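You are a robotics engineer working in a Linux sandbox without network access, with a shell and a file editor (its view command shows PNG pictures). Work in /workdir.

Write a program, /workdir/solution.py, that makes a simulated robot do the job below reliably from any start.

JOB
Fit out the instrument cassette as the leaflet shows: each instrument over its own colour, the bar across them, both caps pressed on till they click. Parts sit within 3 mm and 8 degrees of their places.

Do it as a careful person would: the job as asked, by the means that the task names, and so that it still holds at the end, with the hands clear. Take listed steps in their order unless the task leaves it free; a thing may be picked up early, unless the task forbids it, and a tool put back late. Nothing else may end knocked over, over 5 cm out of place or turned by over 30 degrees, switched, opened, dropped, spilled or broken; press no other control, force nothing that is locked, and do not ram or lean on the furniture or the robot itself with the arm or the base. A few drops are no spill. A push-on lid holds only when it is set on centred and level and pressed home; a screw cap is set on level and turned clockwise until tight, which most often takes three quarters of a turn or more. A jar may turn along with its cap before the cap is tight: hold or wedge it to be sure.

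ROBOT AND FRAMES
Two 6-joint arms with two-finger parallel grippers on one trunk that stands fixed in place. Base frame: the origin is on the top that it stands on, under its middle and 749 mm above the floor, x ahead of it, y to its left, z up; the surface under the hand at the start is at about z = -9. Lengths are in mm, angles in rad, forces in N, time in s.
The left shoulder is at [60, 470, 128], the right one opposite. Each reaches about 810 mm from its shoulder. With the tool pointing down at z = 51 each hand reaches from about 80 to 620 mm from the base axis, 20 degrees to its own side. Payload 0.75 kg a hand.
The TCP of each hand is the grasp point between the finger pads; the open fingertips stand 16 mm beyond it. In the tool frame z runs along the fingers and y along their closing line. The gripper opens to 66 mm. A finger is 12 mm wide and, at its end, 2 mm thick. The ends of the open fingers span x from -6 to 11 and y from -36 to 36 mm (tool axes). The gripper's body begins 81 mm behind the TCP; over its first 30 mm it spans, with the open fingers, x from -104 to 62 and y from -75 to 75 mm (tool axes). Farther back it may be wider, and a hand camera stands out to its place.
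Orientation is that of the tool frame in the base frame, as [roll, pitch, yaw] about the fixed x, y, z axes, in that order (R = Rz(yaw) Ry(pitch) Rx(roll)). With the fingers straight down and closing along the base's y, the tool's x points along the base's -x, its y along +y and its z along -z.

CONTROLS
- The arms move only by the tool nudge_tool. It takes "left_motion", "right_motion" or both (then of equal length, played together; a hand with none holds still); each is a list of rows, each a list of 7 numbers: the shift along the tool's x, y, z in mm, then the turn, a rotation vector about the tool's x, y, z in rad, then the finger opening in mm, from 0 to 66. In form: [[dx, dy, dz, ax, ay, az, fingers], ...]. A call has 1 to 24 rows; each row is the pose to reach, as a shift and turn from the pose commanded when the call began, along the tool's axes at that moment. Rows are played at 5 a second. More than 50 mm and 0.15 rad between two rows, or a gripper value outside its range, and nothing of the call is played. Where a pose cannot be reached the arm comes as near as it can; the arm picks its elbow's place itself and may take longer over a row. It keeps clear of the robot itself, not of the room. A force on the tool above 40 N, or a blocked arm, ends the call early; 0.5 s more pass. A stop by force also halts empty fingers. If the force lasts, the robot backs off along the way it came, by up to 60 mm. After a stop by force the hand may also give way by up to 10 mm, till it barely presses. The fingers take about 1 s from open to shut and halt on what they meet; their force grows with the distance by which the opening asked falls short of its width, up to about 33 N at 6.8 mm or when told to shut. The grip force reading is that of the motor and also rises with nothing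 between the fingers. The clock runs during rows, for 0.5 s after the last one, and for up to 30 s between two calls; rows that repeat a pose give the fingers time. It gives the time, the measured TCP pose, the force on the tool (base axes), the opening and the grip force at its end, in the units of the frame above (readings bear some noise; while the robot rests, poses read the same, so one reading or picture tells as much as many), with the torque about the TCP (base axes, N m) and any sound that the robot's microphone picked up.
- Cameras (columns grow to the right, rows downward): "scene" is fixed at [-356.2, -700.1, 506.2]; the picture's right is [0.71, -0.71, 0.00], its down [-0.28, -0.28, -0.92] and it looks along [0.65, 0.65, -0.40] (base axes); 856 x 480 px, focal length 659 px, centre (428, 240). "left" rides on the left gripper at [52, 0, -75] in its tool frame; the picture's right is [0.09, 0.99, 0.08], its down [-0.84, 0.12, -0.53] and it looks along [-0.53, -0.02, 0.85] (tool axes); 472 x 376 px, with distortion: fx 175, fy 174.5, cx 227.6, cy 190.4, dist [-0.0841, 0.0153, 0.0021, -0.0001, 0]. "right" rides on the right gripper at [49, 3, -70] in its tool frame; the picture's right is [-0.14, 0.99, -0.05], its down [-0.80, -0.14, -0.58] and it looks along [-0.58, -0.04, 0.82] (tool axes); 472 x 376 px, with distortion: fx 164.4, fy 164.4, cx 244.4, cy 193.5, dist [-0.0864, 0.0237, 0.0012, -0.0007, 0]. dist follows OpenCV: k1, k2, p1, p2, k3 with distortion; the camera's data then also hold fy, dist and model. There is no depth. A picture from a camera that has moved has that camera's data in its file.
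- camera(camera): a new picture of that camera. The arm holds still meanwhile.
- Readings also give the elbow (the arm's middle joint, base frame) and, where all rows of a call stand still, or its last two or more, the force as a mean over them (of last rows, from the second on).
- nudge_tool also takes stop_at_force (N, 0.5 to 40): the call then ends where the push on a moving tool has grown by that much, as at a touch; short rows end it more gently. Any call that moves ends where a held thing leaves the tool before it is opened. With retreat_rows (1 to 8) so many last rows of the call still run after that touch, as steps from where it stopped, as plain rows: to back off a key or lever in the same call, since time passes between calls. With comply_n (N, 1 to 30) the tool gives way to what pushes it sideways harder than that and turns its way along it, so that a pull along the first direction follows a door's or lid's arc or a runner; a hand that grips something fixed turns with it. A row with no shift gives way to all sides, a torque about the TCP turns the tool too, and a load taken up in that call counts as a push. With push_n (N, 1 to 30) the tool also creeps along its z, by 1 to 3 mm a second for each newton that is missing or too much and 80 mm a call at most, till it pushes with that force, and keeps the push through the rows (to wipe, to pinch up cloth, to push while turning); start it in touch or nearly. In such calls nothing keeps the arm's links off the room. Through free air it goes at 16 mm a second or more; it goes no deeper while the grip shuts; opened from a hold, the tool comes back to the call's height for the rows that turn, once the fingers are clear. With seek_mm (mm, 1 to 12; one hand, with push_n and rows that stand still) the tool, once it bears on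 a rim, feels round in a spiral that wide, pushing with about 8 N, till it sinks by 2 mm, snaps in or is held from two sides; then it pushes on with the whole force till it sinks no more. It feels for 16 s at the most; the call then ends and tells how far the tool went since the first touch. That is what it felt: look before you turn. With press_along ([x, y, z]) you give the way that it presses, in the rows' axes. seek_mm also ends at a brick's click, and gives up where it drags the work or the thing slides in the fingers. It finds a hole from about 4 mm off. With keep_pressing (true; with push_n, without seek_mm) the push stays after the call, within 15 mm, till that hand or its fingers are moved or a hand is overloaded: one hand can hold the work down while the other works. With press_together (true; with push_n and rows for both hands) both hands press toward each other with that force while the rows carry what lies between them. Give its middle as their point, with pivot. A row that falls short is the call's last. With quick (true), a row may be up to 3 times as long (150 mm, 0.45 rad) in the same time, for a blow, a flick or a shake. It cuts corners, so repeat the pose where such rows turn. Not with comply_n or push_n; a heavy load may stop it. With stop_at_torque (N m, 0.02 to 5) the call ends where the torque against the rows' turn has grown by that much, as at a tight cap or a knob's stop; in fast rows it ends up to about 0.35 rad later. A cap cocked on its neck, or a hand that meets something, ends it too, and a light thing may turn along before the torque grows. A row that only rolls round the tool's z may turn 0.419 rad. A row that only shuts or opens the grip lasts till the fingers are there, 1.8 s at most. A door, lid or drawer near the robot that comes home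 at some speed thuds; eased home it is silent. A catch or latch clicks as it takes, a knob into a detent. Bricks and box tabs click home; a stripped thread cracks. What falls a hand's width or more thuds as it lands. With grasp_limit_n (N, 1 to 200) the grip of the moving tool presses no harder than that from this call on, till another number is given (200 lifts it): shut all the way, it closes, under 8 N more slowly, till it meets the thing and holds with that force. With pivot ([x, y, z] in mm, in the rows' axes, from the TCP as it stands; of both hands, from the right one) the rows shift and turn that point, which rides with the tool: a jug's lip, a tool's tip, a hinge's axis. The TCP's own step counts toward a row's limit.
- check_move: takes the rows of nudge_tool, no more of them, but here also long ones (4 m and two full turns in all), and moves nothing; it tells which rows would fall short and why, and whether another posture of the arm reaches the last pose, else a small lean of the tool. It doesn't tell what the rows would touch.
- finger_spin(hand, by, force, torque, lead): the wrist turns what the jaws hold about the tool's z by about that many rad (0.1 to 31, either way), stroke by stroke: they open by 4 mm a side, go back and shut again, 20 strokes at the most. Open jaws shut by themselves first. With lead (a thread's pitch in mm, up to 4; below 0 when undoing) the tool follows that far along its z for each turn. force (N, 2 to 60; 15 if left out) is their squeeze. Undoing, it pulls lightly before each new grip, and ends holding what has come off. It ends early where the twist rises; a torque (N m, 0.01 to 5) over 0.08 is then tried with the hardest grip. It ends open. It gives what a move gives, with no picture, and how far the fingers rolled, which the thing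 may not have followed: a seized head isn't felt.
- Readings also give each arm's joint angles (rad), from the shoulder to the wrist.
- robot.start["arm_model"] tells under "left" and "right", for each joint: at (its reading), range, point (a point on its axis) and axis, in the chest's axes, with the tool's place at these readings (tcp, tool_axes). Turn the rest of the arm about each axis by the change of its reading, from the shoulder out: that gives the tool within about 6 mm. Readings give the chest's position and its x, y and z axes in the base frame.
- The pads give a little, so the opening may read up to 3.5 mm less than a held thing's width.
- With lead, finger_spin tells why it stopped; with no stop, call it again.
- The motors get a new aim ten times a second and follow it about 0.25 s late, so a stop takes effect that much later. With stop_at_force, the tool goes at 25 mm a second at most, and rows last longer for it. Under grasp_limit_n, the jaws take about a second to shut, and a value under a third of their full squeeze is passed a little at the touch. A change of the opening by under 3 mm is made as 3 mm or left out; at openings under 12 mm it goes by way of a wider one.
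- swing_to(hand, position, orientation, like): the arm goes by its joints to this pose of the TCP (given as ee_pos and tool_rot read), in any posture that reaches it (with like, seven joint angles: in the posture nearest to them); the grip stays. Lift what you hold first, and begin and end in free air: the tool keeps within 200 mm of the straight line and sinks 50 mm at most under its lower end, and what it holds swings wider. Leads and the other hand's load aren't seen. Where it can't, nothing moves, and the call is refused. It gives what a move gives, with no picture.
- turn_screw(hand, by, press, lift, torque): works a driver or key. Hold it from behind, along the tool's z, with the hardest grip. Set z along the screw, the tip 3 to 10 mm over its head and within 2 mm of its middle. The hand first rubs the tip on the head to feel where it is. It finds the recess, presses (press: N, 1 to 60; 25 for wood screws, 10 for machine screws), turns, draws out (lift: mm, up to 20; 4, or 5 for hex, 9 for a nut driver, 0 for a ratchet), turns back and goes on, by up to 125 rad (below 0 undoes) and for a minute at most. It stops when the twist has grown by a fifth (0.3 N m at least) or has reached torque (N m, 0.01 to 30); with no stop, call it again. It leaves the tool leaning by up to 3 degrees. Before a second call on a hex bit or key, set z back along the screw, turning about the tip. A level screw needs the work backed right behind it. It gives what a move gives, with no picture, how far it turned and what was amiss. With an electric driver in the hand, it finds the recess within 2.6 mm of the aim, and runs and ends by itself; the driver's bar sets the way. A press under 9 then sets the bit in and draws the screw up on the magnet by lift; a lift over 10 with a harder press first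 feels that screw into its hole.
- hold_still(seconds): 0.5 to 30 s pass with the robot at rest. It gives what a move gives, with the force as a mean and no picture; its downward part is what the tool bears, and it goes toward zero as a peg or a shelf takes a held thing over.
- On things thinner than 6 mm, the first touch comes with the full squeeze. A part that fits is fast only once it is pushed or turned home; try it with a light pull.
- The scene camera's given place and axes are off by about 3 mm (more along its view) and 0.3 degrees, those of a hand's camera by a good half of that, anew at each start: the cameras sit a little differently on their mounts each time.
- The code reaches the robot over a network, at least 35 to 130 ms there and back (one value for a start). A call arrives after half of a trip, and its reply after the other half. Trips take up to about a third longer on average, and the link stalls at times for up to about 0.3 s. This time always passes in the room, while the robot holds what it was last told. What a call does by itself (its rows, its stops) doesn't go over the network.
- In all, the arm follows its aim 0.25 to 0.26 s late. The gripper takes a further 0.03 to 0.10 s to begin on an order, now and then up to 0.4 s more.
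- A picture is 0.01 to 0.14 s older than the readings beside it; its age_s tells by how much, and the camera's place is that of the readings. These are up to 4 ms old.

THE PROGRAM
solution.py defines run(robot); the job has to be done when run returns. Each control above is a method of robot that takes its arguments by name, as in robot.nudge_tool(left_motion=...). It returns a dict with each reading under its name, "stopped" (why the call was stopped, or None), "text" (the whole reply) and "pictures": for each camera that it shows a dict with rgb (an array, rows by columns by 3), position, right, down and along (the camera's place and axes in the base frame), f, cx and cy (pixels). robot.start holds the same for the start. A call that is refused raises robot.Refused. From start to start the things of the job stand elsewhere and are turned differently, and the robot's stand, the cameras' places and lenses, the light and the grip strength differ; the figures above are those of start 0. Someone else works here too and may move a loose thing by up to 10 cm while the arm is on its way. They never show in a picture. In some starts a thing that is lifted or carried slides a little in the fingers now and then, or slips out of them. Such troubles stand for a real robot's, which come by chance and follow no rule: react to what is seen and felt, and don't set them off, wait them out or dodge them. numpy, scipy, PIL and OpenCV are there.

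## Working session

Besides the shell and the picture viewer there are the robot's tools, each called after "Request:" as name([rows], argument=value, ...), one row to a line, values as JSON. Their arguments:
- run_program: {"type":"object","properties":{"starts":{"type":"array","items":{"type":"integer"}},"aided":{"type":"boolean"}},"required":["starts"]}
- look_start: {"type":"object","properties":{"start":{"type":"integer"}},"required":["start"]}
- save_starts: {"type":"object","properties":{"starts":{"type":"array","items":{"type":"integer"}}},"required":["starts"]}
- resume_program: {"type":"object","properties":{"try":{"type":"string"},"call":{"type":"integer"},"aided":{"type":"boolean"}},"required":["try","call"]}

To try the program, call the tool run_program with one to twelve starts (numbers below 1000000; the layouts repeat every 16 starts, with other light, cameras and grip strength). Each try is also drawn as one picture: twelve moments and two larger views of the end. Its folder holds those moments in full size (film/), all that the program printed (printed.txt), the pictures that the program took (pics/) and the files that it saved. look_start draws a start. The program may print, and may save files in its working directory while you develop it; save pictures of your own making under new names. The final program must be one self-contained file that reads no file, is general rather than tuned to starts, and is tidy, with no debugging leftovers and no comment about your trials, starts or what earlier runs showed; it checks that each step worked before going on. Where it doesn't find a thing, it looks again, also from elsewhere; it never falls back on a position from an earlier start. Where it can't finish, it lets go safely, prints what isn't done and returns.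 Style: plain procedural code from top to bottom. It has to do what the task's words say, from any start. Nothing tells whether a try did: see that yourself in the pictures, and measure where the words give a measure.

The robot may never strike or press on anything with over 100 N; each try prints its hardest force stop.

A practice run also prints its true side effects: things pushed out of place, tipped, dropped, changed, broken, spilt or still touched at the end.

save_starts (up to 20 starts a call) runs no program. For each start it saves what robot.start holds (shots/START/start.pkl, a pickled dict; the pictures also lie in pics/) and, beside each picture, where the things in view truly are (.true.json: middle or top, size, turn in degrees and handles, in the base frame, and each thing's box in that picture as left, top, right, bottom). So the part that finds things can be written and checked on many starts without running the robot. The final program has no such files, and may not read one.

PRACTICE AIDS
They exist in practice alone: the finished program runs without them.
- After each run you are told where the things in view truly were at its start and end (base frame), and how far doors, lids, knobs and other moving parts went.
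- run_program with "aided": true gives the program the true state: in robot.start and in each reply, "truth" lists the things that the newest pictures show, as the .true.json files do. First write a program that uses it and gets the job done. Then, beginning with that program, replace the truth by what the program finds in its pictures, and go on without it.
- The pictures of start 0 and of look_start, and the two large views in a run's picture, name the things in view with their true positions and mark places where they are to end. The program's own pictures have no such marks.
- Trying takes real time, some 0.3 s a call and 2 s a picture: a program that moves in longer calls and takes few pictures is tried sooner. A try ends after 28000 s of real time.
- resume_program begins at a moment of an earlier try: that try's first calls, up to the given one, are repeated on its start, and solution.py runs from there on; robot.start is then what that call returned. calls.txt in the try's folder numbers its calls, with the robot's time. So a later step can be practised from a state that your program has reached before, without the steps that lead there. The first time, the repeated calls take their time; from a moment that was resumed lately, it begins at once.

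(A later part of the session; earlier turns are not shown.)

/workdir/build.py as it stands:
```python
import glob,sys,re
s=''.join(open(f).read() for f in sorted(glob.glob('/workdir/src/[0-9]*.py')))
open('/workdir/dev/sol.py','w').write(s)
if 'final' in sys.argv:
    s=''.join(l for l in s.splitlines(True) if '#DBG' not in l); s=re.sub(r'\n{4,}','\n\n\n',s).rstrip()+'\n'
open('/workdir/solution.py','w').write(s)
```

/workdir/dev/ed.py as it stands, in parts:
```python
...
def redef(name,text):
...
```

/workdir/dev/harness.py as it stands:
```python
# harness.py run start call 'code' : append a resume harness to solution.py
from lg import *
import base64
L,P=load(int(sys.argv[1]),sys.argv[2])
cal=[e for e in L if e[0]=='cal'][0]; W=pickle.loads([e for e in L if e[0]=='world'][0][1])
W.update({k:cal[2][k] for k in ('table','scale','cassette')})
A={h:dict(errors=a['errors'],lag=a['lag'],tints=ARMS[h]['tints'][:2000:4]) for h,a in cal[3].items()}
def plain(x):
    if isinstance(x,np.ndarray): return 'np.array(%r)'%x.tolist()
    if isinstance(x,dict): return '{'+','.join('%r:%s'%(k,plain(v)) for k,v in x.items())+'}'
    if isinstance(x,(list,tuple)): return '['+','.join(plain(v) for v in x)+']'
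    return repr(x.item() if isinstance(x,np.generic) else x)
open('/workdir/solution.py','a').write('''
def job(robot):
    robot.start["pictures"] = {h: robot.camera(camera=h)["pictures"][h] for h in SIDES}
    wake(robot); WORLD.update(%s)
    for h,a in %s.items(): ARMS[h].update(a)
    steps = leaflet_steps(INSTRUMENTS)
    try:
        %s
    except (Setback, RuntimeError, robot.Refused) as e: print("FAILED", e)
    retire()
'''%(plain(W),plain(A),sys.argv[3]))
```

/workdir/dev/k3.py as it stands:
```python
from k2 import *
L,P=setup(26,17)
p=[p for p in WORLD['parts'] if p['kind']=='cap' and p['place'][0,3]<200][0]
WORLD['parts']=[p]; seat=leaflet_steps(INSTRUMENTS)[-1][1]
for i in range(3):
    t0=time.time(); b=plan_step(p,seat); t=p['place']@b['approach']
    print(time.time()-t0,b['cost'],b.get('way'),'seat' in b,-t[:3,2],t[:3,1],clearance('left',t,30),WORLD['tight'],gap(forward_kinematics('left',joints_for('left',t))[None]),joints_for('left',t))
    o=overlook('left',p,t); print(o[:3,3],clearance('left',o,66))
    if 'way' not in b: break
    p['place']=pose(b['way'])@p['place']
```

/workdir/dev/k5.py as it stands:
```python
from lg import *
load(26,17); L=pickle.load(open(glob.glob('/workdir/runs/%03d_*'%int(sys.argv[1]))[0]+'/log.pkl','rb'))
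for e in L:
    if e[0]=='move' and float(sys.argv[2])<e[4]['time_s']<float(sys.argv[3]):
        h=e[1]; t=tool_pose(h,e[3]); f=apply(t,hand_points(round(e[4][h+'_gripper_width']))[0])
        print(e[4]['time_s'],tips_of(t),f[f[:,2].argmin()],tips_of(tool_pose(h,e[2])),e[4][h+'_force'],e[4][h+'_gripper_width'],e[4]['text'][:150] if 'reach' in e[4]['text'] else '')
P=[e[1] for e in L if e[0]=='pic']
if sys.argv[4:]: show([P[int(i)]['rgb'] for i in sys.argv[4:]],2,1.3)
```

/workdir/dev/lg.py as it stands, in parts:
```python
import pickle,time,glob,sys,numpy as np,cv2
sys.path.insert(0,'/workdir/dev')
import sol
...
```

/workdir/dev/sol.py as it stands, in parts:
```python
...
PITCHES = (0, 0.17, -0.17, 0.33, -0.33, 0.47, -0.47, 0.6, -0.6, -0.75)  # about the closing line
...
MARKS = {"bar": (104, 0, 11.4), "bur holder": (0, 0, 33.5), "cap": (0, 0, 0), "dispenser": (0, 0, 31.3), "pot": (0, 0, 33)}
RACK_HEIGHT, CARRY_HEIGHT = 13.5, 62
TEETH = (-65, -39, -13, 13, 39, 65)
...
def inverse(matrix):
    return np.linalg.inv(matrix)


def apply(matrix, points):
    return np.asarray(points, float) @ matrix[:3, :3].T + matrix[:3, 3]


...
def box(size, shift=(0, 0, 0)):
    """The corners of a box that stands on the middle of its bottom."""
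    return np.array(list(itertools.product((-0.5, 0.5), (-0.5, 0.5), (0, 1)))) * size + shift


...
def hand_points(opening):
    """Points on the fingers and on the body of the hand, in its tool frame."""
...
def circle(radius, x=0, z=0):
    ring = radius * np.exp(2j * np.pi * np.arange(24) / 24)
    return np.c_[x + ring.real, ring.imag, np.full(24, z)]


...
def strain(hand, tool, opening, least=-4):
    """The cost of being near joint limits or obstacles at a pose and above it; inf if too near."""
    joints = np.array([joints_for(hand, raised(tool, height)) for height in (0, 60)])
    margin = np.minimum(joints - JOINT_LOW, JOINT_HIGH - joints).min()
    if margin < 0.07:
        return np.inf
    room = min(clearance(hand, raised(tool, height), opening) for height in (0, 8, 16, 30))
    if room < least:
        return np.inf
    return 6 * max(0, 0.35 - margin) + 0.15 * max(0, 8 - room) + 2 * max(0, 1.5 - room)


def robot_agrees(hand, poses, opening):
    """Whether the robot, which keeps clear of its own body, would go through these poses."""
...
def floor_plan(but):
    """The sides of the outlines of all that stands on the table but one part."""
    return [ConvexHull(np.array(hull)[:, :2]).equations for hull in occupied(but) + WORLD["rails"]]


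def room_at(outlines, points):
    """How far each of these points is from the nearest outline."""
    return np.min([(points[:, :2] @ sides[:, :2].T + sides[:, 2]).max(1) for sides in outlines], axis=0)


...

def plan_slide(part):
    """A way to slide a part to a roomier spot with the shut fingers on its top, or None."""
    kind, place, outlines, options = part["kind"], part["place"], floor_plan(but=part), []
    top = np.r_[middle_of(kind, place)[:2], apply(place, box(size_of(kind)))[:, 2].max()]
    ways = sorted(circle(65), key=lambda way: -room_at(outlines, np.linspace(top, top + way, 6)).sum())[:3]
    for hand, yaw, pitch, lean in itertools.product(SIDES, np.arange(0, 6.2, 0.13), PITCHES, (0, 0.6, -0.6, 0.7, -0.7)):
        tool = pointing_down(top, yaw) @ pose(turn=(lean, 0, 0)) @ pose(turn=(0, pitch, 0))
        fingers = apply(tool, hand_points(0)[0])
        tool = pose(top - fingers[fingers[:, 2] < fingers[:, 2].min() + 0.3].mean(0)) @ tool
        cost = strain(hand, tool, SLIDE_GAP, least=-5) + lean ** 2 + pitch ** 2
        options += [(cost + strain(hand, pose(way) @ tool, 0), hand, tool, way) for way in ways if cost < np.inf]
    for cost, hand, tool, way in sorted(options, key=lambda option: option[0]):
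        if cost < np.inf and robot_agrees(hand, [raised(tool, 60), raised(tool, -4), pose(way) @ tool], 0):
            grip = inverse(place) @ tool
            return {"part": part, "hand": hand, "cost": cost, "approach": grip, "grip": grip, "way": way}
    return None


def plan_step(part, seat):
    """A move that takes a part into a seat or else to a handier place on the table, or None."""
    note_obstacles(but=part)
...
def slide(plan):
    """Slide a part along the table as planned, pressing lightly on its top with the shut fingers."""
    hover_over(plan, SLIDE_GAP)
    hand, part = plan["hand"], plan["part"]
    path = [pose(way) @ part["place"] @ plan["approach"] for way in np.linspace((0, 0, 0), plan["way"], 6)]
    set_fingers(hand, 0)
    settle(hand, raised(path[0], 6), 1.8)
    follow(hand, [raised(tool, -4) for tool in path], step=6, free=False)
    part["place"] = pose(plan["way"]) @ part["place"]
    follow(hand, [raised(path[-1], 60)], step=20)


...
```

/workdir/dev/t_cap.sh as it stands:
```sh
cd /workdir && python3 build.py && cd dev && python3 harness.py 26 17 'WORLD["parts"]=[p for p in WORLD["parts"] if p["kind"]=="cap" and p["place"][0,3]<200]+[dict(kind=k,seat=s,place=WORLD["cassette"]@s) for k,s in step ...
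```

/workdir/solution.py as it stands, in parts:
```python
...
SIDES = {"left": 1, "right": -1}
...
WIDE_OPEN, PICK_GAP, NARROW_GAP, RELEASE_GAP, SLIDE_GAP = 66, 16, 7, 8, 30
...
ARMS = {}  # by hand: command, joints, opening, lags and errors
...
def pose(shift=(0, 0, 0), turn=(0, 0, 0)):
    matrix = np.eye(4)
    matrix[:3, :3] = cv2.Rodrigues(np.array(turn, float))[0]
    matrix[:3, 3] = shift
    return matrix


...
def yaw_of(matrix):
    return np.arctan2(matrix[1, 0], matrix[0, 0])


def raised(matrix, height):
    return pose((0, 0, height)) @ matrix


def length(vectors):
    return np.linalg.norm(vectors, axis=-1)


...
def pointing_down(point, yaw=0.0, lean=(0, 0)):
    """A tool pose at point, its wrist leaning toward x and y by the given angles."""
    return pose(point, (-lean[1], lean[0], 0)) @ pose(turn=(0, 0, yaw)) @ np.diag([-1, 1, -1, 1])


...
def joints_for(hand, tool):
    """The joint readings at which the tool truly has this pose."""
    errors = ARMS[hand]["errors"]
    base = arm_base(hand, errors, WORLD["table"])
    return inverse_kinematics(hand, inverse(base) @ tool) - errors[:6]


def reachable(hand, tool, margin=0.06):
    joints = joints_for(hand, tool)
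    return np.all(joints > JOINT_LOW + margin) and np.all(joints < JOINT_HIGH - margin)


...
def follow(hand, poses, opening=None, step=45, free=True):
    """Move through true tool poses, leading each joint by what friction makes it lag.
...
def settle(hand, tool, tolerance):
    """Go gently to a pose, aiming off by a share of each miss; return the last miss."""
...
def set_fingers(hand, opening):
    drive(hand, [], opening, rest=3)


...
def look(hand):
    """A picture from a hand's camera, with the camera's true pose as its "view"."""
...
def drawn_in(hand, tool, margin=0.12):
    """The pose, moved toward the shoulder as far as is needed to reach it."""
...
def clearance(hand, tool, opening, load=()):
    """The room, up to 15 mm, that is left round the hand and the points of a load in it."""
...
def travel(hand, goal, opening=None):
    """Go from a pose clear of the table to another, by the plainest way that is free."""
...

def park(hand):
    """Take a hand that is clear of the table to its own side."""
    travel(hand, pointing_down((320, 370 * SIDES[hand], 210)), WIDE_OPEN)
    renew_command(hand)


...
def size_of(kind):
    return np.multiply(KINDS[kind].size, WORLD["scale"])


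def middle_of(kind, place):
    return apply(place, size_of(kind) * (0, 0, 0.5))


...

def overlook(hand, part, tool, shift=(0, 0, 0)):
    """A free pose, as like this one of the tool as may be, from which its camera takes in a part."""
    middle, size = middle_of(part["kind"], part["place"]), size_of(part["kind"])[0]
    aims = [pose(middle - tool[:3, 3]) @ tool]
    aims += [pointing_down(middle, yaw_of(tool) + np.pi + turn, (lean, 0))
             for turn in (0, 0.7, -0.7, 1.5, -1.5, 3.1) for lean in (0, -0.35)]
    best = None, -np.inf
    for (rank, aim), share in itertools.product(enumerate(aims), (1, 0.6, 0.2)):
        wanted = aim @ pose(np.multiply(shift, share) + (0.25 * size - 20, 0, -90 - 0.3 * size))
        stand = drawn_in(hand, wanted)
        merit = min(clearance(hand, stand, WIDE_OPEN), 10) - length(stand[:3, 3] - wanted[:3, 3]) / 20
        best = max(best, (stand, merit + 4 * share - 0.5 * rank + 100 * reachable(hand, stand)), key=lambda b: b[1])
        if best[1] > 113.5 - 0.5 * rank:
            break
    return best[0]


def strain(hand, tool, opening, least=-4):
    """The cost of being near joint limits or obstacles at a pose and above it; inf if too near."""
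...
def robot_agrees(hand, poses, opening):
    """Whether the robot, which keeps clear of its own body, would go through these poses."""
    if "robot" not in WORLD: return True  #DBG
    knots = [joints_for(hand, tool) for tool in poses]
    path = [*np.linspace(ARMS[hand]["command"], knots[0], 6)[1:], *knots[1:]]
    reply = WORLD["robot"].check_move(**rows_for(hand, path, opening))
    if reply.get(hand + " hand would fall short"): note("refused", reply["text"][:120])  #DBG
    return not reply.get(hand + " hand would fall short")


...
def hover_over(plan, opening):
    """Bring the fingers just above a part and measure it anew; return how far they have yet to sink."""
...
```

View /workdir/v/a.png

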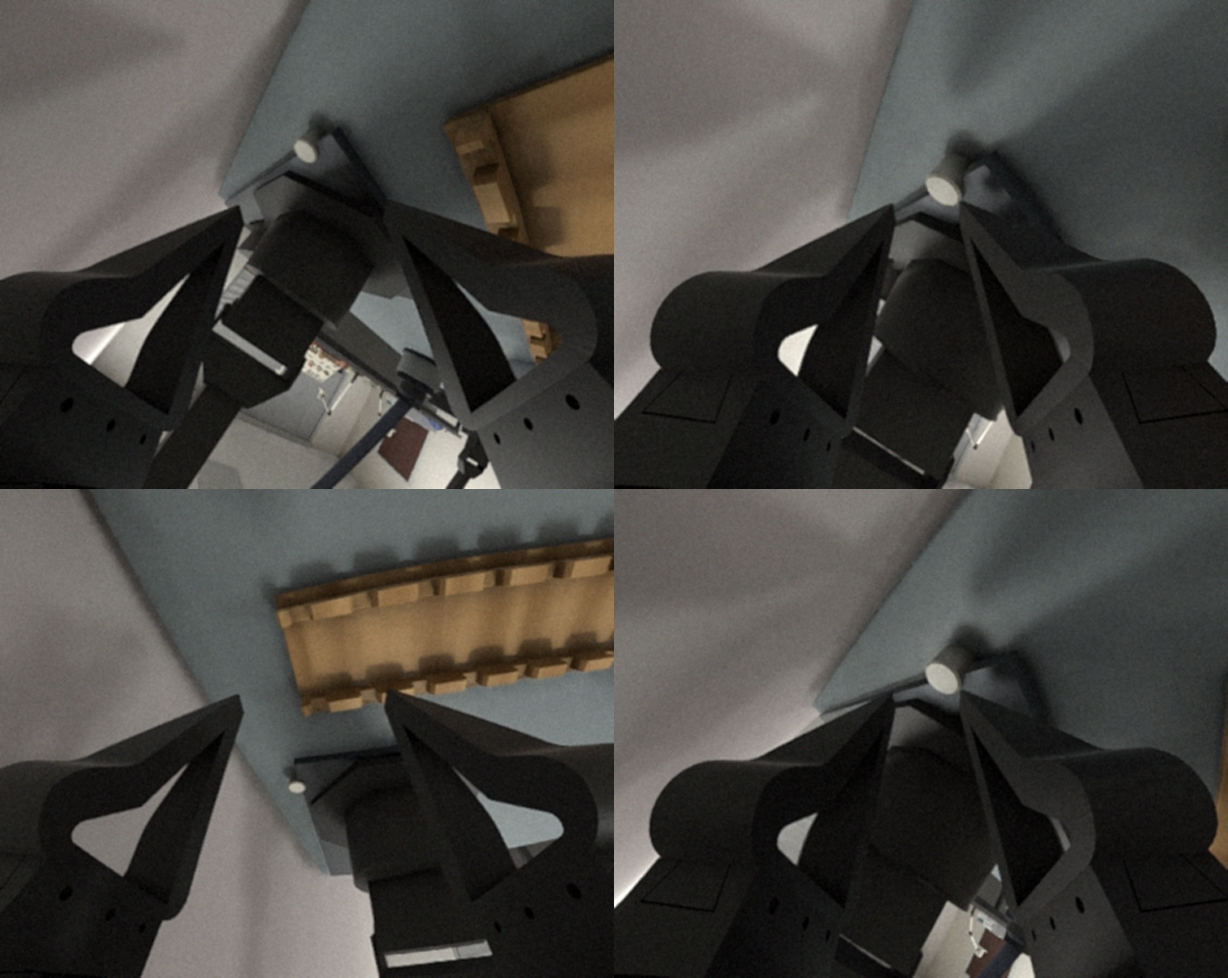

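```bash
cd /workdir && python3 - <<'EOF'
import sys
sys.path.insert(0,'/workdir/dev'); from ed import *
redef('overlook','''def overlook(hand, part, tool, shift=(0, 0, 0)):
    """A free pose, as like this one of the tool as may be, from which its camera takes in a part."""
    middle, size = middle_of(part["kind"], part["place"]), size_of(part["kind"])[0]
    leans = {(0, 0): 0.5, (-0.35, 0): 1, (0.6, 0): 5, (0.5, -0.3): 5, (0.5, 0.3): 5, (0, -0.5): 5, (-0.4, -0.4): 5}
    aims = [(0, pose(middle - tool[:3, 3]) @ tool)]
    aims += [(rank + cost, pointing_down(middle, yaw_of(tool) + np.pi + turn, lean))
             for rank, turn in enumerate((0, 0.7, -0.7, 1.5, -1.5, 3.1)) for lean, cost in leans.items()]
    best = None, np.inf
    for (cost, aim), share in itertools.product(sorted(aims, key=lambda aim: aim[0]), (1, 0.6, 0.2)):
        if best[1] < cost + 0.5:
            break
        wanted = aim @ pose(np.multiply(shift, share) + (0.25 * size - 20, 0, -90 - 0.3 * size))
        stand = drawn_in(hand, wanted)
        cramped = max(10 - clearance(hand, stand, WIDE_OPEN), 0) + 100 * (not reachable(hand, stand))
        cost += cramped + cramped ** 2 / 10 + length(stand[:3, 3] - wanted[:3, 3]) / 20 + 4 * (1 - share)
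        best = min(best, (stand, cost), key=lambda b: b[1])
    return best[0]
''')
sub('65','''    knots = [joints_for(hand, tool) for tool in poses]
    path = [*np.linspace(ARMS[hand]["command"], knots[0], 6)[1:], *knots[1:]]
''','''    knots = [joints_for(hand, tool) for tool in (parking(hand), *poses)]
    path = [*np.linspace(ARMS[hand]["command"], knots[0], 4)[1:-1], *np.linspace(*knots[:2], 5), *knots[2:]]
''')
sub('50','''def park(hand):
    """Take a hand that is clear of the table to its own side."""
    travel(hand, pointing_down((320, 370 * SIDES[hand], 210)), WIDE_OPEN)
''','''def parking(hand):
    return pointing_down((320, 370 * SIDES[hand], 210))


def park(hand):
    """Take a hand that is clear of the table to its own side."""
    travel(hand, parking(hand), WIDE_OPEN)
''')
EOF
sh dev/t_cap.sh; cat >> solution.py <<'EOF'
def slide(plan):
    hover_over(plan, SLIDE_GAP)
    hand, part = plan["hand"], plan["part"]
    path = [pose(way) @ part["place"] @ plan["approach"] for way in np.linspace((0, 0, 0), (60,0,0), 7)]
    set_fingers(hand, 0)
    settle(hand, raised(path[0], 6), 1.8)
    for d in (2,-2,-5,-8):
        follow(hand, [raised(path[0], d)], step=6, free=False)
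    look(hand)
    for tool in path[1:4]:
        follow(hand, [raised(tool, -8)], step=6, free=False); look(hand)
    follow(hand, [raised(path[3], 60)], step=20); look(hand)
    raise RuntimeError("test")
EOF
```

```text
(no output)
```

Request:
resume_program(try="026_start17", call=708, aided=true)

```text
start 17: the program ran to its end; ended at 899 s after 114 calls; force stops 2, the hardest at 40 N; side effects: none; picture: runs/029_start17/film.png
truly, at the start (base frame, mm): instrument comb middle [97.0, 139.0, 1.0], turned 24.0 degrees; instrument comb middle [210.0, -183.0, 1.0], turned 34.0 degrees; red mirror middle [276.0, 499.0, 10.0], turned -89.0 degrees; orange probe middle [276.0, 540.0, 10.0], turned -89.0 degrees; yellow explorer middle [283.0, 292.0, 10.0], turned 91.0 degrees; green scaler middle [281.0, 332.0, 10.0], turned -89.0 degrees; blue plugger middle [279.0, 416.0, 10.0], turned -89.0 degrees; purple burnisher middle [281.0, 375.0, 10.0], turned -89.0 degrees; black excavator middle [278.0, 458.0, 10.0], turned -89.0 degrees; dappen pot middle [146.0, -39.0, 7.0], turned 90.0 degrees; bur holder middle [69.0, -224.0, 11.0], turned -45.0 degrees; pellet dispenser middle [304.0, -250.0, 7.0], turned -59.0 degrees; hold-down bar middle [210.0, -107.0, -4.0], turned 12.0 degrees; bar cap middle [385.0, 607.0, -2.0], turned 96.0 degrees; bar cap middle [142.0, 579.0, -2.0], turned 1.0 degrees; instrument cassette middle [310.0, 95.0, 14.0], turned -84.0 degrees
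truly, at the end (base frame, mm): instrument comb middle [341.0, 127.0, 5.0], turned -84.0 degrees; instrument comb middle [274.0, 120.0, 5.0], turned -84.0 degrees; red mirror middle [300.0, 203.0, 10.0], turned -84.0 degrees; orange probe middle [301.0, 175.0, 10.0], turned -84.0 degrees; yellow explorer middle [304.0, 149.0, 10.0], turned -84.0 degrees; green scaler middle [308.0, 124.0, 10.0], turned -84.0 degrees; blue plugger middle [309.0, 96.0, 10.0], turned -85.0 degrees; purple burnisher middle [313.0, 71.0, 10.0], turned -84.0 degrees; black excavator middle [315.0, 44.0, 10.0], turned -84.0 degrees; dappen pot middle [379.0, -15.0, 11.0], turned -7.0 degrees; bur holder middle [322.0, -21.0, 15.0], turned 96.0 degrees; pellet dispenser middle [265.0, -27.0, 11.0], turned 96.0 degrees; hold-down bar middle [307.0, 124.0, 23.0], turned 96.0 degrees; bar cap middle [296.0, 230.0, 37.0], turned 129.0 degrees; bar cap middle [318.0, 17.0, 37.0], turned 48.0 degrees; model molar middle [340.0, -442.0, 19.0], turned -84.0 degrees
728 Trying again: the left arm stopped: stopped in row 4 (left hand): the force on the tool passed its limit at 40 N (the readings are from after the stop); the commanded pose is now the measured one
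800 Trying again: the left arm stopped: stopped in row 4 (left hand): the force on the tool passed its limit at 40 N (the readings are from after the stop); the commanded pose is now the measured one
```

```bash
cd /workdir/runs; cat $(ls -d * | tail -1)/notes.txt | cut -c1-150 | head -20; cd ../dev; python3 k5.py 29 712 760 2 3 4 5 | head -16
```

```text
691 ==== cap
691 refused left hand would fall short: row 8 (row 8: the arm would meet the robot's body; short by 63.0 mm and 0.017 rad; another p
691 refused left hand would fall short: row 7, 8 (row 7: the arm would meet the robot's body; short by 5.0 mm and 0.052 rad; another
707 over 0 [-0.64 -1.1  -0.01] 0.86
707 refused left hand would fall short: row 7, 8 (row 7: the arm would meet the robot's body; short by 15.0 mm and 0.035 rad; anothe
707 refused left hand would fall short: row 7, 8 (row 7: the arm would meet the robot's body; short by 15.0 mm and 0.035 rad; anothe
707 refused left hand would fall short: row 7, 8 (row 7: the arm would meet the robot's body; short by 15.0 mm and 0.035 rad; anothe
707 refused left hand would fall short: row 7, 8 (row 7: the arm would meet the robot's body; short by 15.0 mm and 0.035 rad; anothe
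707 plan left 61.98 [-7.18  4.67 30.85] [ 0.68 -0.05 -0.74] [-0.46 -0.8  -0.37]
707 travel [3.44]
720 near 1 [ 0.12  0.07 -0.04] 0.68
723 settle 1 [ 1.48  0.21 -0.1 ]
728 SETBACK the left arm stopped: stopped in row 4 (left hand): the force on the tool passed its limit at 40 N (the readings are from after the stop);
728 ==== cap
732 travel [7.07]
738 cassette 2 (array([1, 0]), array([-37., -12.]), 113) [np.int64(88)] [-3.41 -0.77  0.25] [-1.21 -1.77 -2.52]
756 travel [ 7.69 13.08]
765 lies 3 [153.76 577.52  -0.5 ] [-0.  0.  1.] 0.75
765 refused left hand would fall short: row 8 (row 8: the arm would meet the robot's body; short by 6.0 mm and 0.0 rad; no clear pos
765 refused left hand would fall short: row 8 (row 8: the arm would meet the robot's body; short by 6.0 mm and 0.0 rad; no clear pos
719.0 [148.54 575.13  64.39] [168.93 556.54  42.83] [146.28 576.77  66.53] [11.3, 2.6, -2.3] 65.6 
720.4 [146.46 576.1   30.15] [158.01 569.42  18.73] [144.3  576.36  29.49] [3.6, -0.1, 6.5] 29.6 
722.1 [146.13 576.17  30.14] [150.31 579.57  27.1 ] [144.3  576.36  29.49] [5.5, 0.9, 6.3] 0.0 
723.3 [146.73 575.9   24.92] [150.91 579.28  21.87] [144.82 575.63  24.62] [4.3, 2.1, 6.5] 0.0 
724.5 [146.41 576.76  20.74] [150.58 580.16  17.69] [144.03 576.24  20.63] [4.2, 0.4, 6.9] 0.0 
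725.5 [145.7  576.98  18.96] [149.83 580.41  15.9 ] [144.   575.33  16.46] [4.3, 0.0, 16.5] 0.0 
726.5 [145.75 576.91  18.67] [149.88 580.35  15.62] [144.8  574.35  13.42] [2.8, 0.6, 29.0] 0.0 
728.0 [144.79 578.32  19.48] [148.9  581.81  16.45] [144.79 578.32  19.48] [2.9, 0.8, 6.0] 0.0 
729.4 [143.59 580.25  21.35] [149.34 581.48  16.22] [144.79 578.32  19.48] [1.3, 3.9, 13.1] 7.0 
731.6 [158.5  575.98  78.13] [165.13 576.13  72.27] [161.15 577.13  82.98] [-2.2, -2.3, -10.0] 9.9 
737.8 [271.47 142.31 104.74] [265.34 107.84 104.69] [272.31 137.71 112.99] [-7.6, 11.8, -2.1] 65.8 
743.5 [220.67 579.71  65.66] [239.42 556.53  47.29] [219.25 581.43  68.32] [11.6, 1.9, -3.0] 65.8 
749.1 [227.37 534.22  54.16] [245.9  508.71  39.59] [231.69 533.8   56.04] [-11.0, -3.1, -0.5] 65.8 
752.3 [231.89 510.81  51.12] [258.75 524.    32.94] [235.3  510.99  52.32] [-11.9, -1.4, -0.1] 65.8 
755.8 [183.3  554.22  75.25] [200.34 529.77  57.41] [184.28 554.44  77.71] [12.2, 2.0, -1.1] 65.8 
```

View /workdir/v/a.png

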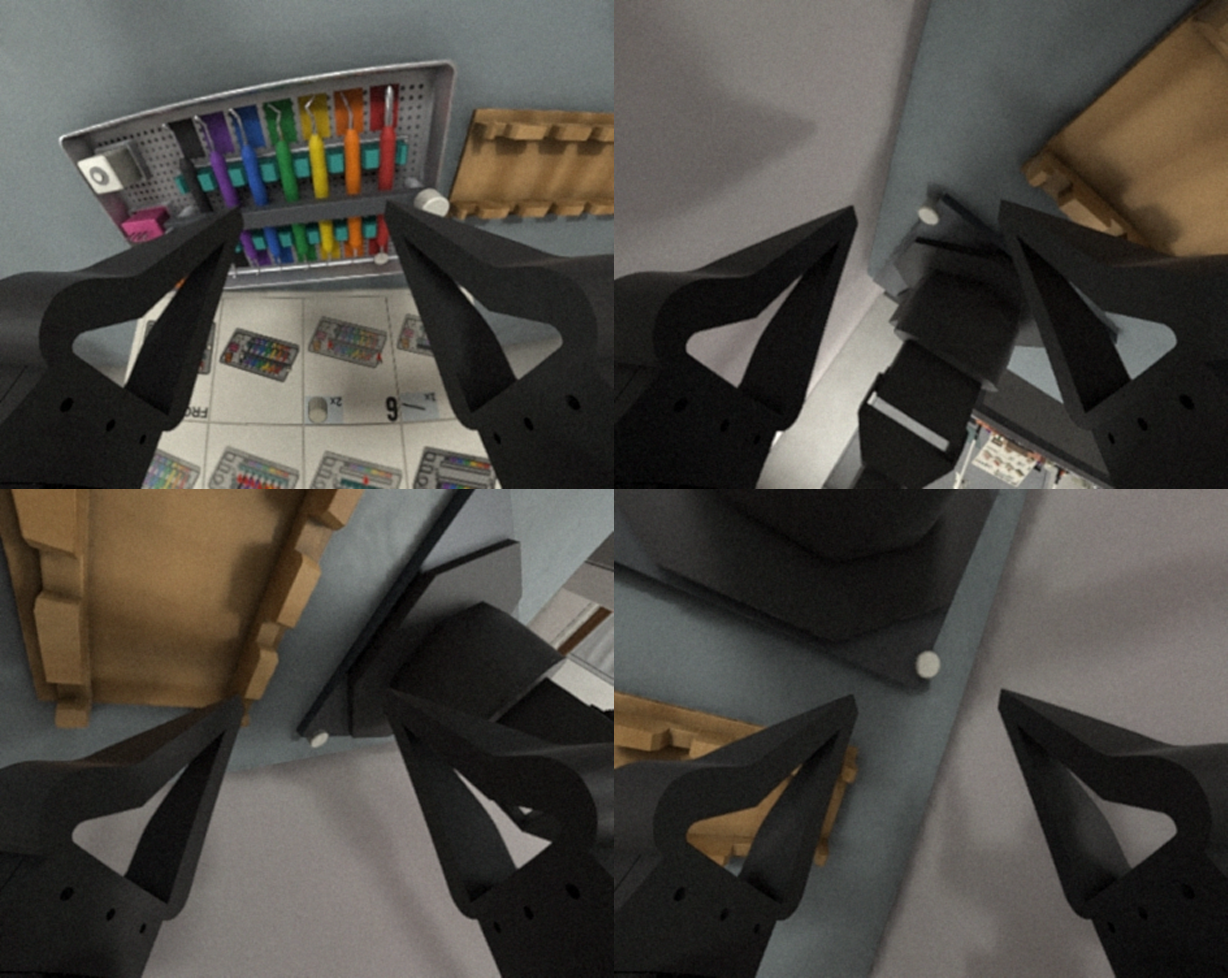

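```bash
cd /workdir/runs; cat 029*/notes.txt | grep -v refused | cut -c1-170 | tail -n +11; grep refused 029*/notes.txt | cut -c1-3 | uniq -c; cd ../dev; python3 k5.py 29 795 805
```

```text
756 travel [ 7.69 13.08]
765 lies 3 [153.76 577.52  -0.5 ] [-0.  0.  1.] 0.75
779 over 7 [ 0.69  0.56 -0.01] 0.83
779 plan left 61.35 [ 8.45  1.41 30.85] [-0.53 -0.42 -0.74] [-0.2   0.9  -0.37]
779 travel [6.09]
793 near 8 [-0.67  0.3  -0.01] 0.59
796 settle 1 [1.14 0.77 0.63]
800 SETBACK the left arm stopped: stopped in row 4 (left hand): the force on the tool passed its limit at 40 N (the readings are from after the stop); the commanded pose 
800 ==== cap
810 cassette 9 (array([0, 0]), array([-41., -11.]), 103) [np.int64(76)] [-0.08  0.03 -0.18] [-0.35 -1.46 -0.14]
824 travel [3.04 9.76]
831 travel [4.78 9.45]
839 lies 10 [158.03 576.97  -0.48] [-0.  0.  1.] 0.81
839 travel [ 6.6 10.8]
851 over 14 [-0.1  -0.45  0.  ] 0.81
851 plan left 7.49 [ 4.49  2.59 19.79] [-0.49  0.19 -0.85] [-0.82 -0.47  0.32]
851 travel [3.81]
855 near 15 [-0.07 -0.43  0.01] 0.7
857 settle 1 [ 1.06 -0.68  0.31]
859 settle 2 [ 0.32 -0.    1.58]
860 grip 21. 20.01 [-0.32  0.56 -1.49]
863 held 16 [ -0.04  -0.35   5.23 152.8   -5.     0.  ] 0.28 0.57
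863 changed
863 travel [4.98]
867 held 17 [ -0.09  -0.58   0.69 -23.99 -43.31  -0.  ] 0.39 0.55
867 changed
867 cassette 17 (array([0, 0]), array([-1., 14.]), 143) [np.int64(128)] [0.14 0.02 0.09] [1.3  2.23 1.07]
869 held 18 [ -0.14   0.06   0.07   3.76 -10.2    0.  ] 0.62 0.46
869 cassette 18 (array([0, 0]), array([-4., 16.]), 147) [np.int64(131)] [-0.01  0.04 -0.02] [ 0.44 -0.79 -0.15]
871 hop 0 [0. 0.] [-1.7  -0.65  7.01 -1.7  -0.66  6.94] [ 0.6 -0.9 10.7]
875 hop 1 [0.68 0.26] [-0.89  0.22  3.95 -0.89  0.13  3.87] [-1.8  1.6  4.6]
875 down [-0.89  0.22  3.95 -0.89  0.13  3.87] [-1.8  1.6  4.6]
876 press 6 [ 0.52 -0.58 -2.99] [ 6.3 -5.3 11. ]
877 press 9 [ 0.91 -0.64 -3.17] [ 3.1 -1.2 13.7]
878 press 12 [ 1.13 -0.98 -4.28] [ 4.8 -2.1 16.4]
879 press 15 [ 1.35 -1.35 -4.52] [ 2.7  1.  18.8]
881 press 18 [ 1.47 -2.04 -4.67] [ 2.6  1.3 19.1]
884 press 21 [ 1.67 -2.23 -5.13] [ 2.8  0.5 20.5]
887 heard snap
887 press 24 [ 2.21 -3.44 -5.41] [-1.5  6.  20.9]
899 cpu 49.46
      2 691
      4 707
      4 765
      4 779
795.5 [151.43 575.43  25.19] [155.59 578.81  22.11] [149.52 574.89  24.58] [3.9, 2.2, 6.8] 0.0 
796.5 [151.71 575.54  21.37] [155.87 578.92  18.29] [149.52 574.89  20.59] [3.9, 1.3, 5.2] 0.0 
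797.5 [151.35 575.36  18.96] [155.51 578.77  15.9 ] [149.52 574.88  16.6 ] [6.3, 0.2, 17.6] 0.0 
798.7 [151.39 575.31  18.77] [155.54 578.74  15.73] [149.4  574.72  13.56] [6.7, -1.3, 29.6] 0.0 
800.1 [150.35 576.52  19.35] [154.47 579.99  16.32] [150.35 576.52  19.35] [2.7, 1.4, 5.5] 0.0 
801.5 [148.85 578.84  21.22] [154.63 580.05  16.1 ] [150.35 576.52  19.35] [0.8, 5.2, 12.8] 7.0 
803.7 [162.91 573.97  77.66] [169.55 574.12  71.82] [166.14 575.24  82.69] [-2.7, -0.4, -9.2] 9.9 
```

```bash
cd /workdir; sh dev/t_cap.sh; cat >> solution.py <<'EOF'
def slide(plan):
    hover_over(plan, SLIDE_GAP)
    hand, part = plan["hand"], plan["part"]
    path = [pose(way) @ part["place"] @ plan["approach"] for way in np.linspace((0, 0, 0), (60,0,0), 13)]
    set_fingers(hand, 0)
    settle(hand, raised(path[0], 6), 1.8)
    for d in (2,-2):
        follow(hand, [raised(path[0], d)], step=6, free=False)
    look(hand)
    for tool in path[1:5]:
        follow(hand, [raised(tool, -2)], step=6, free=False); look(hand)
    follow(hand, [raised(path[4], 20)], 30, step=20); look(hand)
    raise RuntimeError("test")
EOF
```

```text
(no output)
```

Request:
resume_program(try="026_start17", call=708, aided=true)

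```text
start 17: the program ran to its end; ended at 742 s after 38 calls; force stops 0; side effects: none; picture: runs/030_start17/film.png
truly, at the start (base frame, mm): instrument comb middle [97.0, 139.0, 1.0], turned 24.0 degrees; instrument comb middle [210.0, -183.0, 1.0], turned 34.0 degrees; red mirror middle [276.0, 499.0, 10.0], turned -89.0 degrees; orange probe middle [276.0, 540.0, 10.0], turned -89.0 degrees; yellow explorer middle [283.0, 292.0, 10.0], turned 91.0 degrees; green scaler middle [281.0, 332.0, 10.0], turned -89.0 degrees; blue plugger middle [279.0, 416.0, 10.0], turned -89.0 degrees; purple burnisher middle [281.0, 375.0, 10.0], turned -89.0 degrees; black excavator middle [278.0, 458.0, 10.0], turned -89.0 degrees; dappen pot middle [146.0, -39.0, 7.0], turned 90.0 degrees; bur holder middle [69.0, -224.0, 11.0], turned -45.0 degrees; pellet dispenser middle [304.0, -250.0, 7.0], turned -59.0 degrees; hold-down bar middle [210.0, -107.0, -4.0], turned 12.0 degrees; bar cap middle [385.0, 607.0, -2.0], turned 96.0 degrees; bar cap middle [142.0, 579.0, -2.0], turned 1.0 degrees; instrument cassette middle [310.0, 95.0, 14.0], turned -84.0 degrees
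truly, at the end (base frame, mm): instrument comb middle [340.0, 129.0, 5.0], turned -84.0 degrees; instrument comb middle [273.0, 122.0, 5.0], turned -84.0 degrees; red mirror middle [299.0, 205.0, 10.0], turned -84.0 degrees; orange probe middle [301.0, 178.0, 10.0], turned -84.0 degrees; yellow explorer middle [304.0, 152.0, 10.0], turned -84.0 degrees; green scaler middle [307.0, 126.0, 10.0], turned -84.0 degrees; blue plugger middle [308.0, 99.0, 10.0], turned -85.0 degrees; purple burnisher middle [312.0, 73.0, 10.0], turned -84.0 degrees; black excavator middle [315.0, 46.0, 10.0], turned -84.0 degrees; dappen pot middle [378.0, -13.0, 11.0], turned -7.0 degrees; bur holder middle [321.0, -18.0, 15.0], turned 96.0 degrees; pellet dispenser middle [264.0, -24.0, 11.0], turned 96.0 degrees; hold-down bar middle [306.0, 127.0, 23.0], turned 96.0 degrees; bar cap middle [295.0, 233.0, 37.0], turned 129.0 degrees; bar cap middle [138.0, 580.0, -2.0], turned -3.0 degrees; model molar middle [340.0, -442.0, 19.0], turned -84.0 degrees
FAILED test
```

```bash
cd /workdir/dev; sed -i 's/2,1.3)/2+(len(sys.argv)>8),1.3-.4*(len(sys.argv)>8))/' k5.py; cat >> k5.py <<'EOF'
print([[t['centre'] for t in e[2] if 'cap' in t['name'] and t['centre'][1]>400] for e in L if e[0]=='pic'][:12])
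EOF
python3 k5.py 30 722 735 2 3 4 5 6 7 | head -16
```

```text
722.7 [147.86 576.2   20.88] [152.05 579.57  17.82] [145.47 575.76  20.69] [4.3, -0.6, 7.2] 0.0 
723.7 [147.91 576.07  18.89] [152.08 579.48  15.84] [145.5  575.73  16.7 ] [5.9, 0.5, 17.4] 0.0 
725.1 [153.32 578.98  18.76] [157.5  582.39  15.74] [158.74 577.99  16.27] [-10.8, -5.0, 18.6] 0.0 
726.2 [158.18 576.57  18.44] [162.36 579.96  15.39] [162.03 576.91  18.29] [-9.0, -3.6, 9.0] 0.0 
727.3 [163.44 575.88  17.34] [167.63 579.26  14.29] [167.03 576.86  18.32] [-11.2, -2.6, 1.1] 0.0 
728.4 [168.96 576.04  17.05] [173.15 579.41  14.  ] [172.03 576.8   18.35] [-10.7, -1.9, 1.3] 0.0 
729.9 [167.66 575.74  39.69] [179.19 569.13  28.23] [172.92 578.01  43.55] [-3.1, -0.5, -10.0] 30.1 
731.2 [167.66 575.74  39.69] [179.19 569.13  28.23] [172.92 578.01  43.55] [-3.1, -0.7, -9.7] 30.1 
733.4 [179.   573.31  99.14] [190.55 566.62  87.73] [182.93 574.23 104.34] [-1.6, -1.3, -10.0] 30.1 
[[[142.0, 579.0, -2.0]], [[142.0, 579.0, -2.0]], [[142.0, 579.0, -2.0]], [[146.0, 581.0, 1.0]], [[148.0, 579.0, 2.0]], [[138.0, 580.0, -2.0]], [[138.0, 580.0, -2.0]], [[138.0, 580.0, -2.0]]]
```

View /workdir/v/a.png

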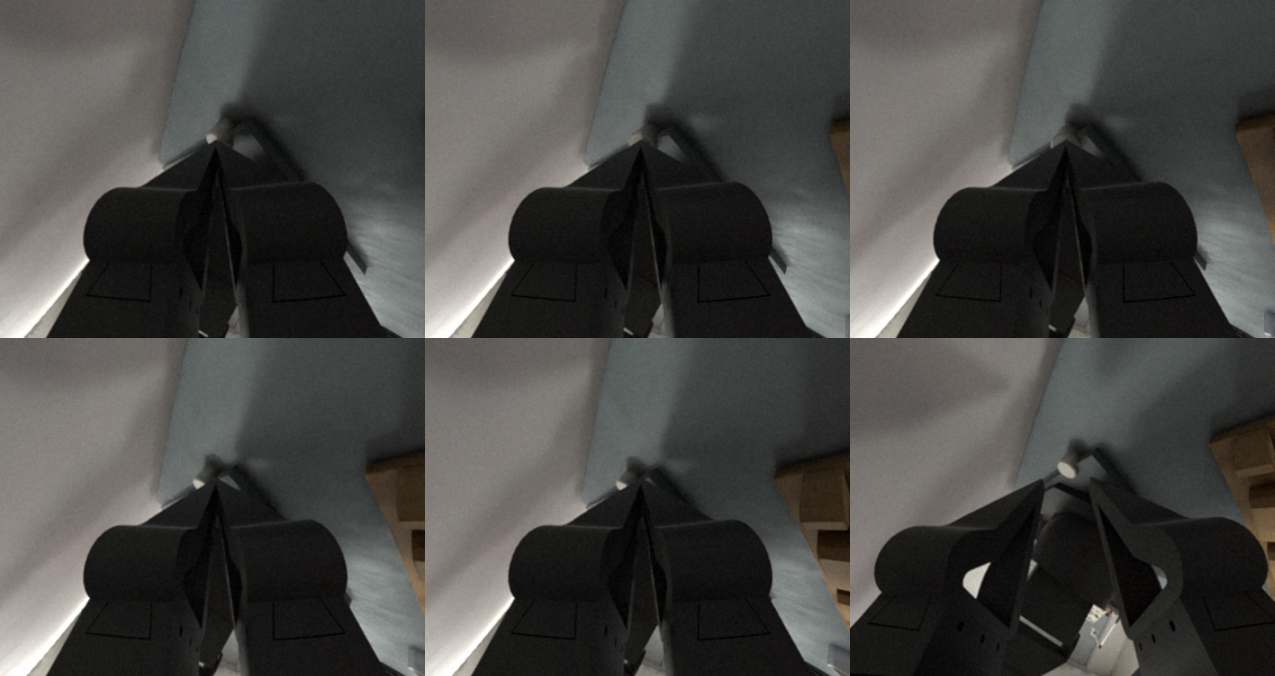

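```bash
cd /workdir && python3 - <<'EOF'
import sys
sys.path.insert(0,'/workdir/dev'); from ed import *
redef('plan_slide','''def plan_slide(part):
    """A way to slide a part to a roomier spot, or None. The fingers bear on its rear, so that it does not tip."""
    kind, place, outlines, options = part["kind"], part["place"], floor_plan(but=part), []
    top = np.r_[middle_of(kind, place)[:2], apply(place, box(size_of(kind)))[:, 2].max()]
    ways = sorted(circle(SLIDE), key=lambda way: -room_at(outlines, np.linspace(top, top + way, 6)).sum())[:3]
    for hand, yaw, pitch, lean in itertools.product(SIDES, np.arange(0, 6.2, 0.13), PITCHES, (0, 0.6, -0.6, 0.7, -0.7)):
        tool = pointing_down(top, yaw) @ pose(turn=(lean, 0, 0)) @ pose(turn=(0, pitch, 0))
        fingers = apply(tool, hand_points(0)[0])
        touching = fingers[fingers[:, 2] < fingers[:, 2].min() + 0.3].mean(0)
        for way in ways if reachable(hand, tool) else ():
            start = pose(top - touching - 0.36 * size_of(kind)[1] * way / SLIDE) @ tool
            cost = lean ** 2 + pitch ** 2 + strain(hand, start, SLIDE_GAP, least=-5)
            if cost < np.inf:
                options.append((cost + strain(hand, pose(way) @ start, 0), hand, start, way))
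    for cost, hand, start, way in sorted(options, key=lambda option: option[0]):
        if cost < np.inf and robot_agrees(hand, [raised(start, 60), raised(start, -3), pose(way) @ start], 0):
            grip = inverse(place) @ start
            return {"part": part, "hand": hand, "cost": cost, "approach": grip, "grip": grip, "way": way}
    return None
''')
sub('70','raised(tool, -4) for tool in path','raised(tool, -3) for tool in path')
sub('00','RACK_HEIGHT, CARRY_HEIGHT = 13.5, 62','RACK_HEIGHT, CARRY_HEIGHT, SLIDE = 13.5, 62, 60')
sub('65','''    room = min(clearance(hand, raised(tool, height), opening) for height in (0, 8, 16, 30))
    if room < least:
        return np.inf
''','''    room = np.inf
    for height in (0, 8, 16, 30):
        room = min(room, clearance(hand, raised(tool, height), opening))
        if room < least:
            return np.inf
''')
EOF
sh dev/t_cap.sh; cd dev; python3 k3.py
```

```text
5.303157329559326 71.35576314811398 [60.  0.  0.] False [ 0.67 -0.05  0.74] [ 0.57 -0.6  -0.56] -2.7119724589172165 [-949  555 -500 1232 2737 1500]177/156/261 [2.29] [0.44 0.07 2.52 0.29 1.28 2.44]
[199.73 561.84  84.24] 15
0.15733027458190918 1.3397352766351656 None True [ 0.4  -0.22  0.89] [0.48 0.87 0.  ] 6.431764822432228 [-949  555 -500 1232 2737 1500]185/156/261 [13.21] [ 0.3  -0.01  2.51  0.32  1.05  0.53]
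[251.72 551.44  86.79] 15
```

Request:
resume_program(try="026_start17", call=708, aided=true)

```text
start 17: the program ran to its end; ended at 791 s after 68 calls; force stops 0; side effects: none; picture: runs/031_start17/film.png
truly, at the start (base frame, mm): instrument comb middle [97.0, 139.0, 1.0], turned 24.0 degrees; instrument comb middle [210.0, -183.0, 1.0], turned 34.0 degrees; red mirror middle [276.0, 499.0, 10.0], turned -89.0 degrees; orange probe middle [276.0, 540.0, 10.0], turned -89.0 degrees; yellow explorer middle [283.0, 292.0, 10.0], turned 91.0 degrees; green scaler middle [281.0, 332.0, 10.0], turned -89.0 degrees; blue plugger middle [279.0, 416.0, 10.0], turned -89.0 degrees; purple burnisher middle [281.0, 375.0, 10.0], turned -89.0 degrees; black excavator middle [278.0, 458.0, 10.0], turned -89.0 degrees; dappen pot middle [146.0, -39.0, 7.0], turned 90.0 degrees; bur holder middle [69.0, -224.0, 11.0], turned -45.0 degrees; pellet dispenser middle [304.0, -250.0, 7.0], turned -59.0 degrees; hold-down bar middle [210.0, -107.0, -4.0], turned 12.0 degrees; bar cap middle [385.0, 607.0, -2.0], turned 96.0 degrees; bar cap middle [142.0, 579.0, -2.0], turned 1.0 degrees; instrument cassette middle [310.0, 95.0, 14.0], turned -84.0 degrees
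truly, at the end (base frame, mm): instrument comb middle [341.0, 128.0, 5.0], turned -84.0 degrees; instrument comb middle [273.0, 122.0, 5.0], turned -84.0 degrees; red mirror middle [299.0, 204.0, 10.0], turned -84.0 degrees; orange probe middle [301.0, 177.0, 10.0], turned -84.0 degrees; yellow explorer middle [304.0, 151.0, 10.0], turned -84.0 degrees; green scaler middle [307.0, 125.0, 10.0], turned -84.0 degrees; blue plugger middle [309.0, 98.0, 10.0], turned -85.0 degrees; purple burnisher middle [312.0, 72.0, 10.0], turned -84.0 degrees; black excavator middle [315.0, 45.0, 10.0], turned -84.0 degrees; dappen pot middle [379.0, -13.0, 11.0], turned -7.0 degrees; bur holder middle [321.0, -19.0, 15.0], turned 96.0 degrees; pellet dispenser middle [264.0, -25.0, 11.0], turned 96.0 degrees; hold-down bar middle [307.0, 126.0, 23.0], turned 96.0 degrees; bar cap middle [296.0, 232.0, 37.0], turned 129.0 degrees; bar cap middle [317.0, 19.0, 37.0], turned 97.0 degrees; model molar middle [340.0, -442.0, 19.0], turned -84.0 degrees
```

```bash
cd /workdir/runs; d=$(ls -d * | tail -1); grep -v "refused\|press\|cassette" $d/notes.txt | cut -c1-150 | head -40;  grep refused $d/notes.txt | cut -c1-110 | sed 's/left hand would fall short//; s/the arm would meet the robot.s body//' | uniq -c | head -30
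```

```text
691 ==== cap
702 over 0 [-0.16 -1.21 -0.02] 0.85
702 plan left 66.07 [-0.27  2.06 30.93] [ 0.62  0.   -0.78] [-0.33 -0.91 -0.27]
702 travel [1.26]
712 near 1 [-0.04 -0.08 -0.03] 0.7
715 settle 1 [1.26 0.35 0.21]
723 ==== cap
742 travel [-0.25  8.97]
749 lies 3 [198.98 551.65  -0.36] [-0.  0.  1.] 0.87
755 over 7 [-0.49 -0.09  0.  ] 0.95
755 plan left 0.83 [-5.18  0.   19.79] [ 0.32 -0.   -0.95] [ 0.95 -0.    0.32]
759 near 8 [ 0.48 -0.21  0.01] 0.9
760 settle 1 [ 1.2  -0.49 -0.2 ]
761 settle 1 [ 0.14 -0.59 -0.4 ]
762 grip 19.2 20.01 [-0.16 -0.4   0.66]
765 held 9 [  0.14   0.11   0.35  16.53 -82.39   0.  ] 0.25 0.39
769 held 10 [ -0.09  -0.02   0.79  26.66 -79.85  -0.  ] 0.38 0.47
771 held 11 [ -0.05   0.13   0.81  11.   -77.65  -0.  ] 0.36 0.49
771 changed
774 hop 0 [0. 0.] [ 0.24  0.02  1.27  0.24 -0.08  1.29] [ 2.  -3.2  7.1]
774 down [ 0.24  0.02  1.27  0.24 -0.08  1.29] [ 2.  -3.2  7.1]
779 heard snap
791 cpu 15.52
      4 702 refused : row 7, 8 (row 7: ; short by 14.0 mm
      1 749 refused : row 8 (row 8: ; short by 39.0 mm an
      1 749 refused : row 8 (row 8: ; short by 35.0 mm an
      1 749 refused : row 8 (row 8: ; short by 5.0 mm and
      1 755 refused : row 8 (row 8: ; short by 35.0 mm an
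      1 755 refused : row 8 (row 8: ; short by 34.0 mm an
      1 755 refused : row 8 (row 8: ; short by 4.0 mm and
```

```bash
cd /workdir && python3 - <<'EOF'
import sys
sys.path.insert(0,'/workdir/dev'); from ed import *
sub('65','''        best = min(best, (stand, cost), key=lambda b: b[1])
    return best[0]
''','''        if cost < best[1] and (stand[0, 3] > 280 or robot_agrees(hand, [stand], WIDE_OPEN)):
            best = stand, cost
    return best[0]
''','''    best = None, np.inf
    for (cost, aim)''','''    best = parking(hand), np.inf
    for (cost, aim)''')
EOF
python3 build.py; cat dev/droptest.txt >> solution.py; cat dev/sm.py
```

```text
# sm.py run starts... : one line per attempt
import sys,re,glob
ALL='all' in sys.argv
for s in [a for a in sys.argv[2:] if a!='all'] or sorted(int(d.split('start')[1]) for d in glob.glob('/workdir/runs/%03d_*'%int(sys.argv[1]))):
    T=open('/workdir/runs/%03d_start%s/notes.txt'%(int(sys.argv[1]),s)).read(); print('start',s,T.strip().split('\n')[-1])
    for B in T.split('==== ')[1:]:
        N=[(l.split()+['',''])[1:] for l in B.replace('[',' ').replace(']',' ').split('\n')[1:]]; G=lambda k:[n[1:-2] for n in N if n[0]==k]
        f=lambda v:'%d'%round(100*float(v))
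        o=[B.split('\n')[0][:4].ljust(4),(B.split('\n')+['',''])[1].split(' ')[0]]
        o+=['L%s(%s)'%(l[0],' '.join(['%d'%float(v) for v in l[1:4]]+['%.1f'%float(v) for v in l[4:7]]+[f(l[7])])) for l in G('lies')]+['trav%d'%max(map(float,t)) for t in G('travel') if max(map(float,t))<0 and max(map(float,t))>-1e9]+['refu%d'%len(G('refused'))]*bool(G('refused'))
        o+=[p[0][0]+'%.1f'%float(p[1]) for p in G('plan')]+['o'+f(n[-1]) for n in G('over')]+['n'+f(n[-1]) for n in G('near')]
        H=G('held')
        if H: o+=['h'+f(H[0][-1])+'-'+f(min(float(h[-1]) for h in H)),'ch%d'%len(G('changed'))]
        if G('hop'): o+=['hops%d'%len(G('hop'))]+['d%.0f/%.0f'%(float(d[2]),float(d[5])) for d in G('down')]
        o+=['P%s:%.0fN'%(p[0],float(p[-1])) for p in G('press')[-1:]]+[h[0] for h in G('heard')]
        o+=['C%s %s s%s'%(c[0],' '.join(['%.1f'%float(v) for v in c[1:4]]+['%.0f'%float(v) for v in c[4:7]]),f(c[7])) for c in G('check')]
        o+=['NOCAS']*len(G('no'))+['!'+' '.join(n)[:70] for n in G('SETBACK')]
        C=G('check') or G('heard') and [[0]*7+[1]]; fine=C and not G('lies') and not any('trav' in x for x in o) and float(G('plan')[0][1])<4 and len(G('hop'))<4 and float(C[-1][7])>.5 and max(abs(float(v)) for v in C[-1][1:4])<1.9 and not G('no') and not G('SETBACK') and min([float(n[-1]) for n in G('over')+G('near')]+[1])>.7 and ('cap' not in o[0] or G('heard'))
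        if ALL or not fine: print(' '.join(o))
```

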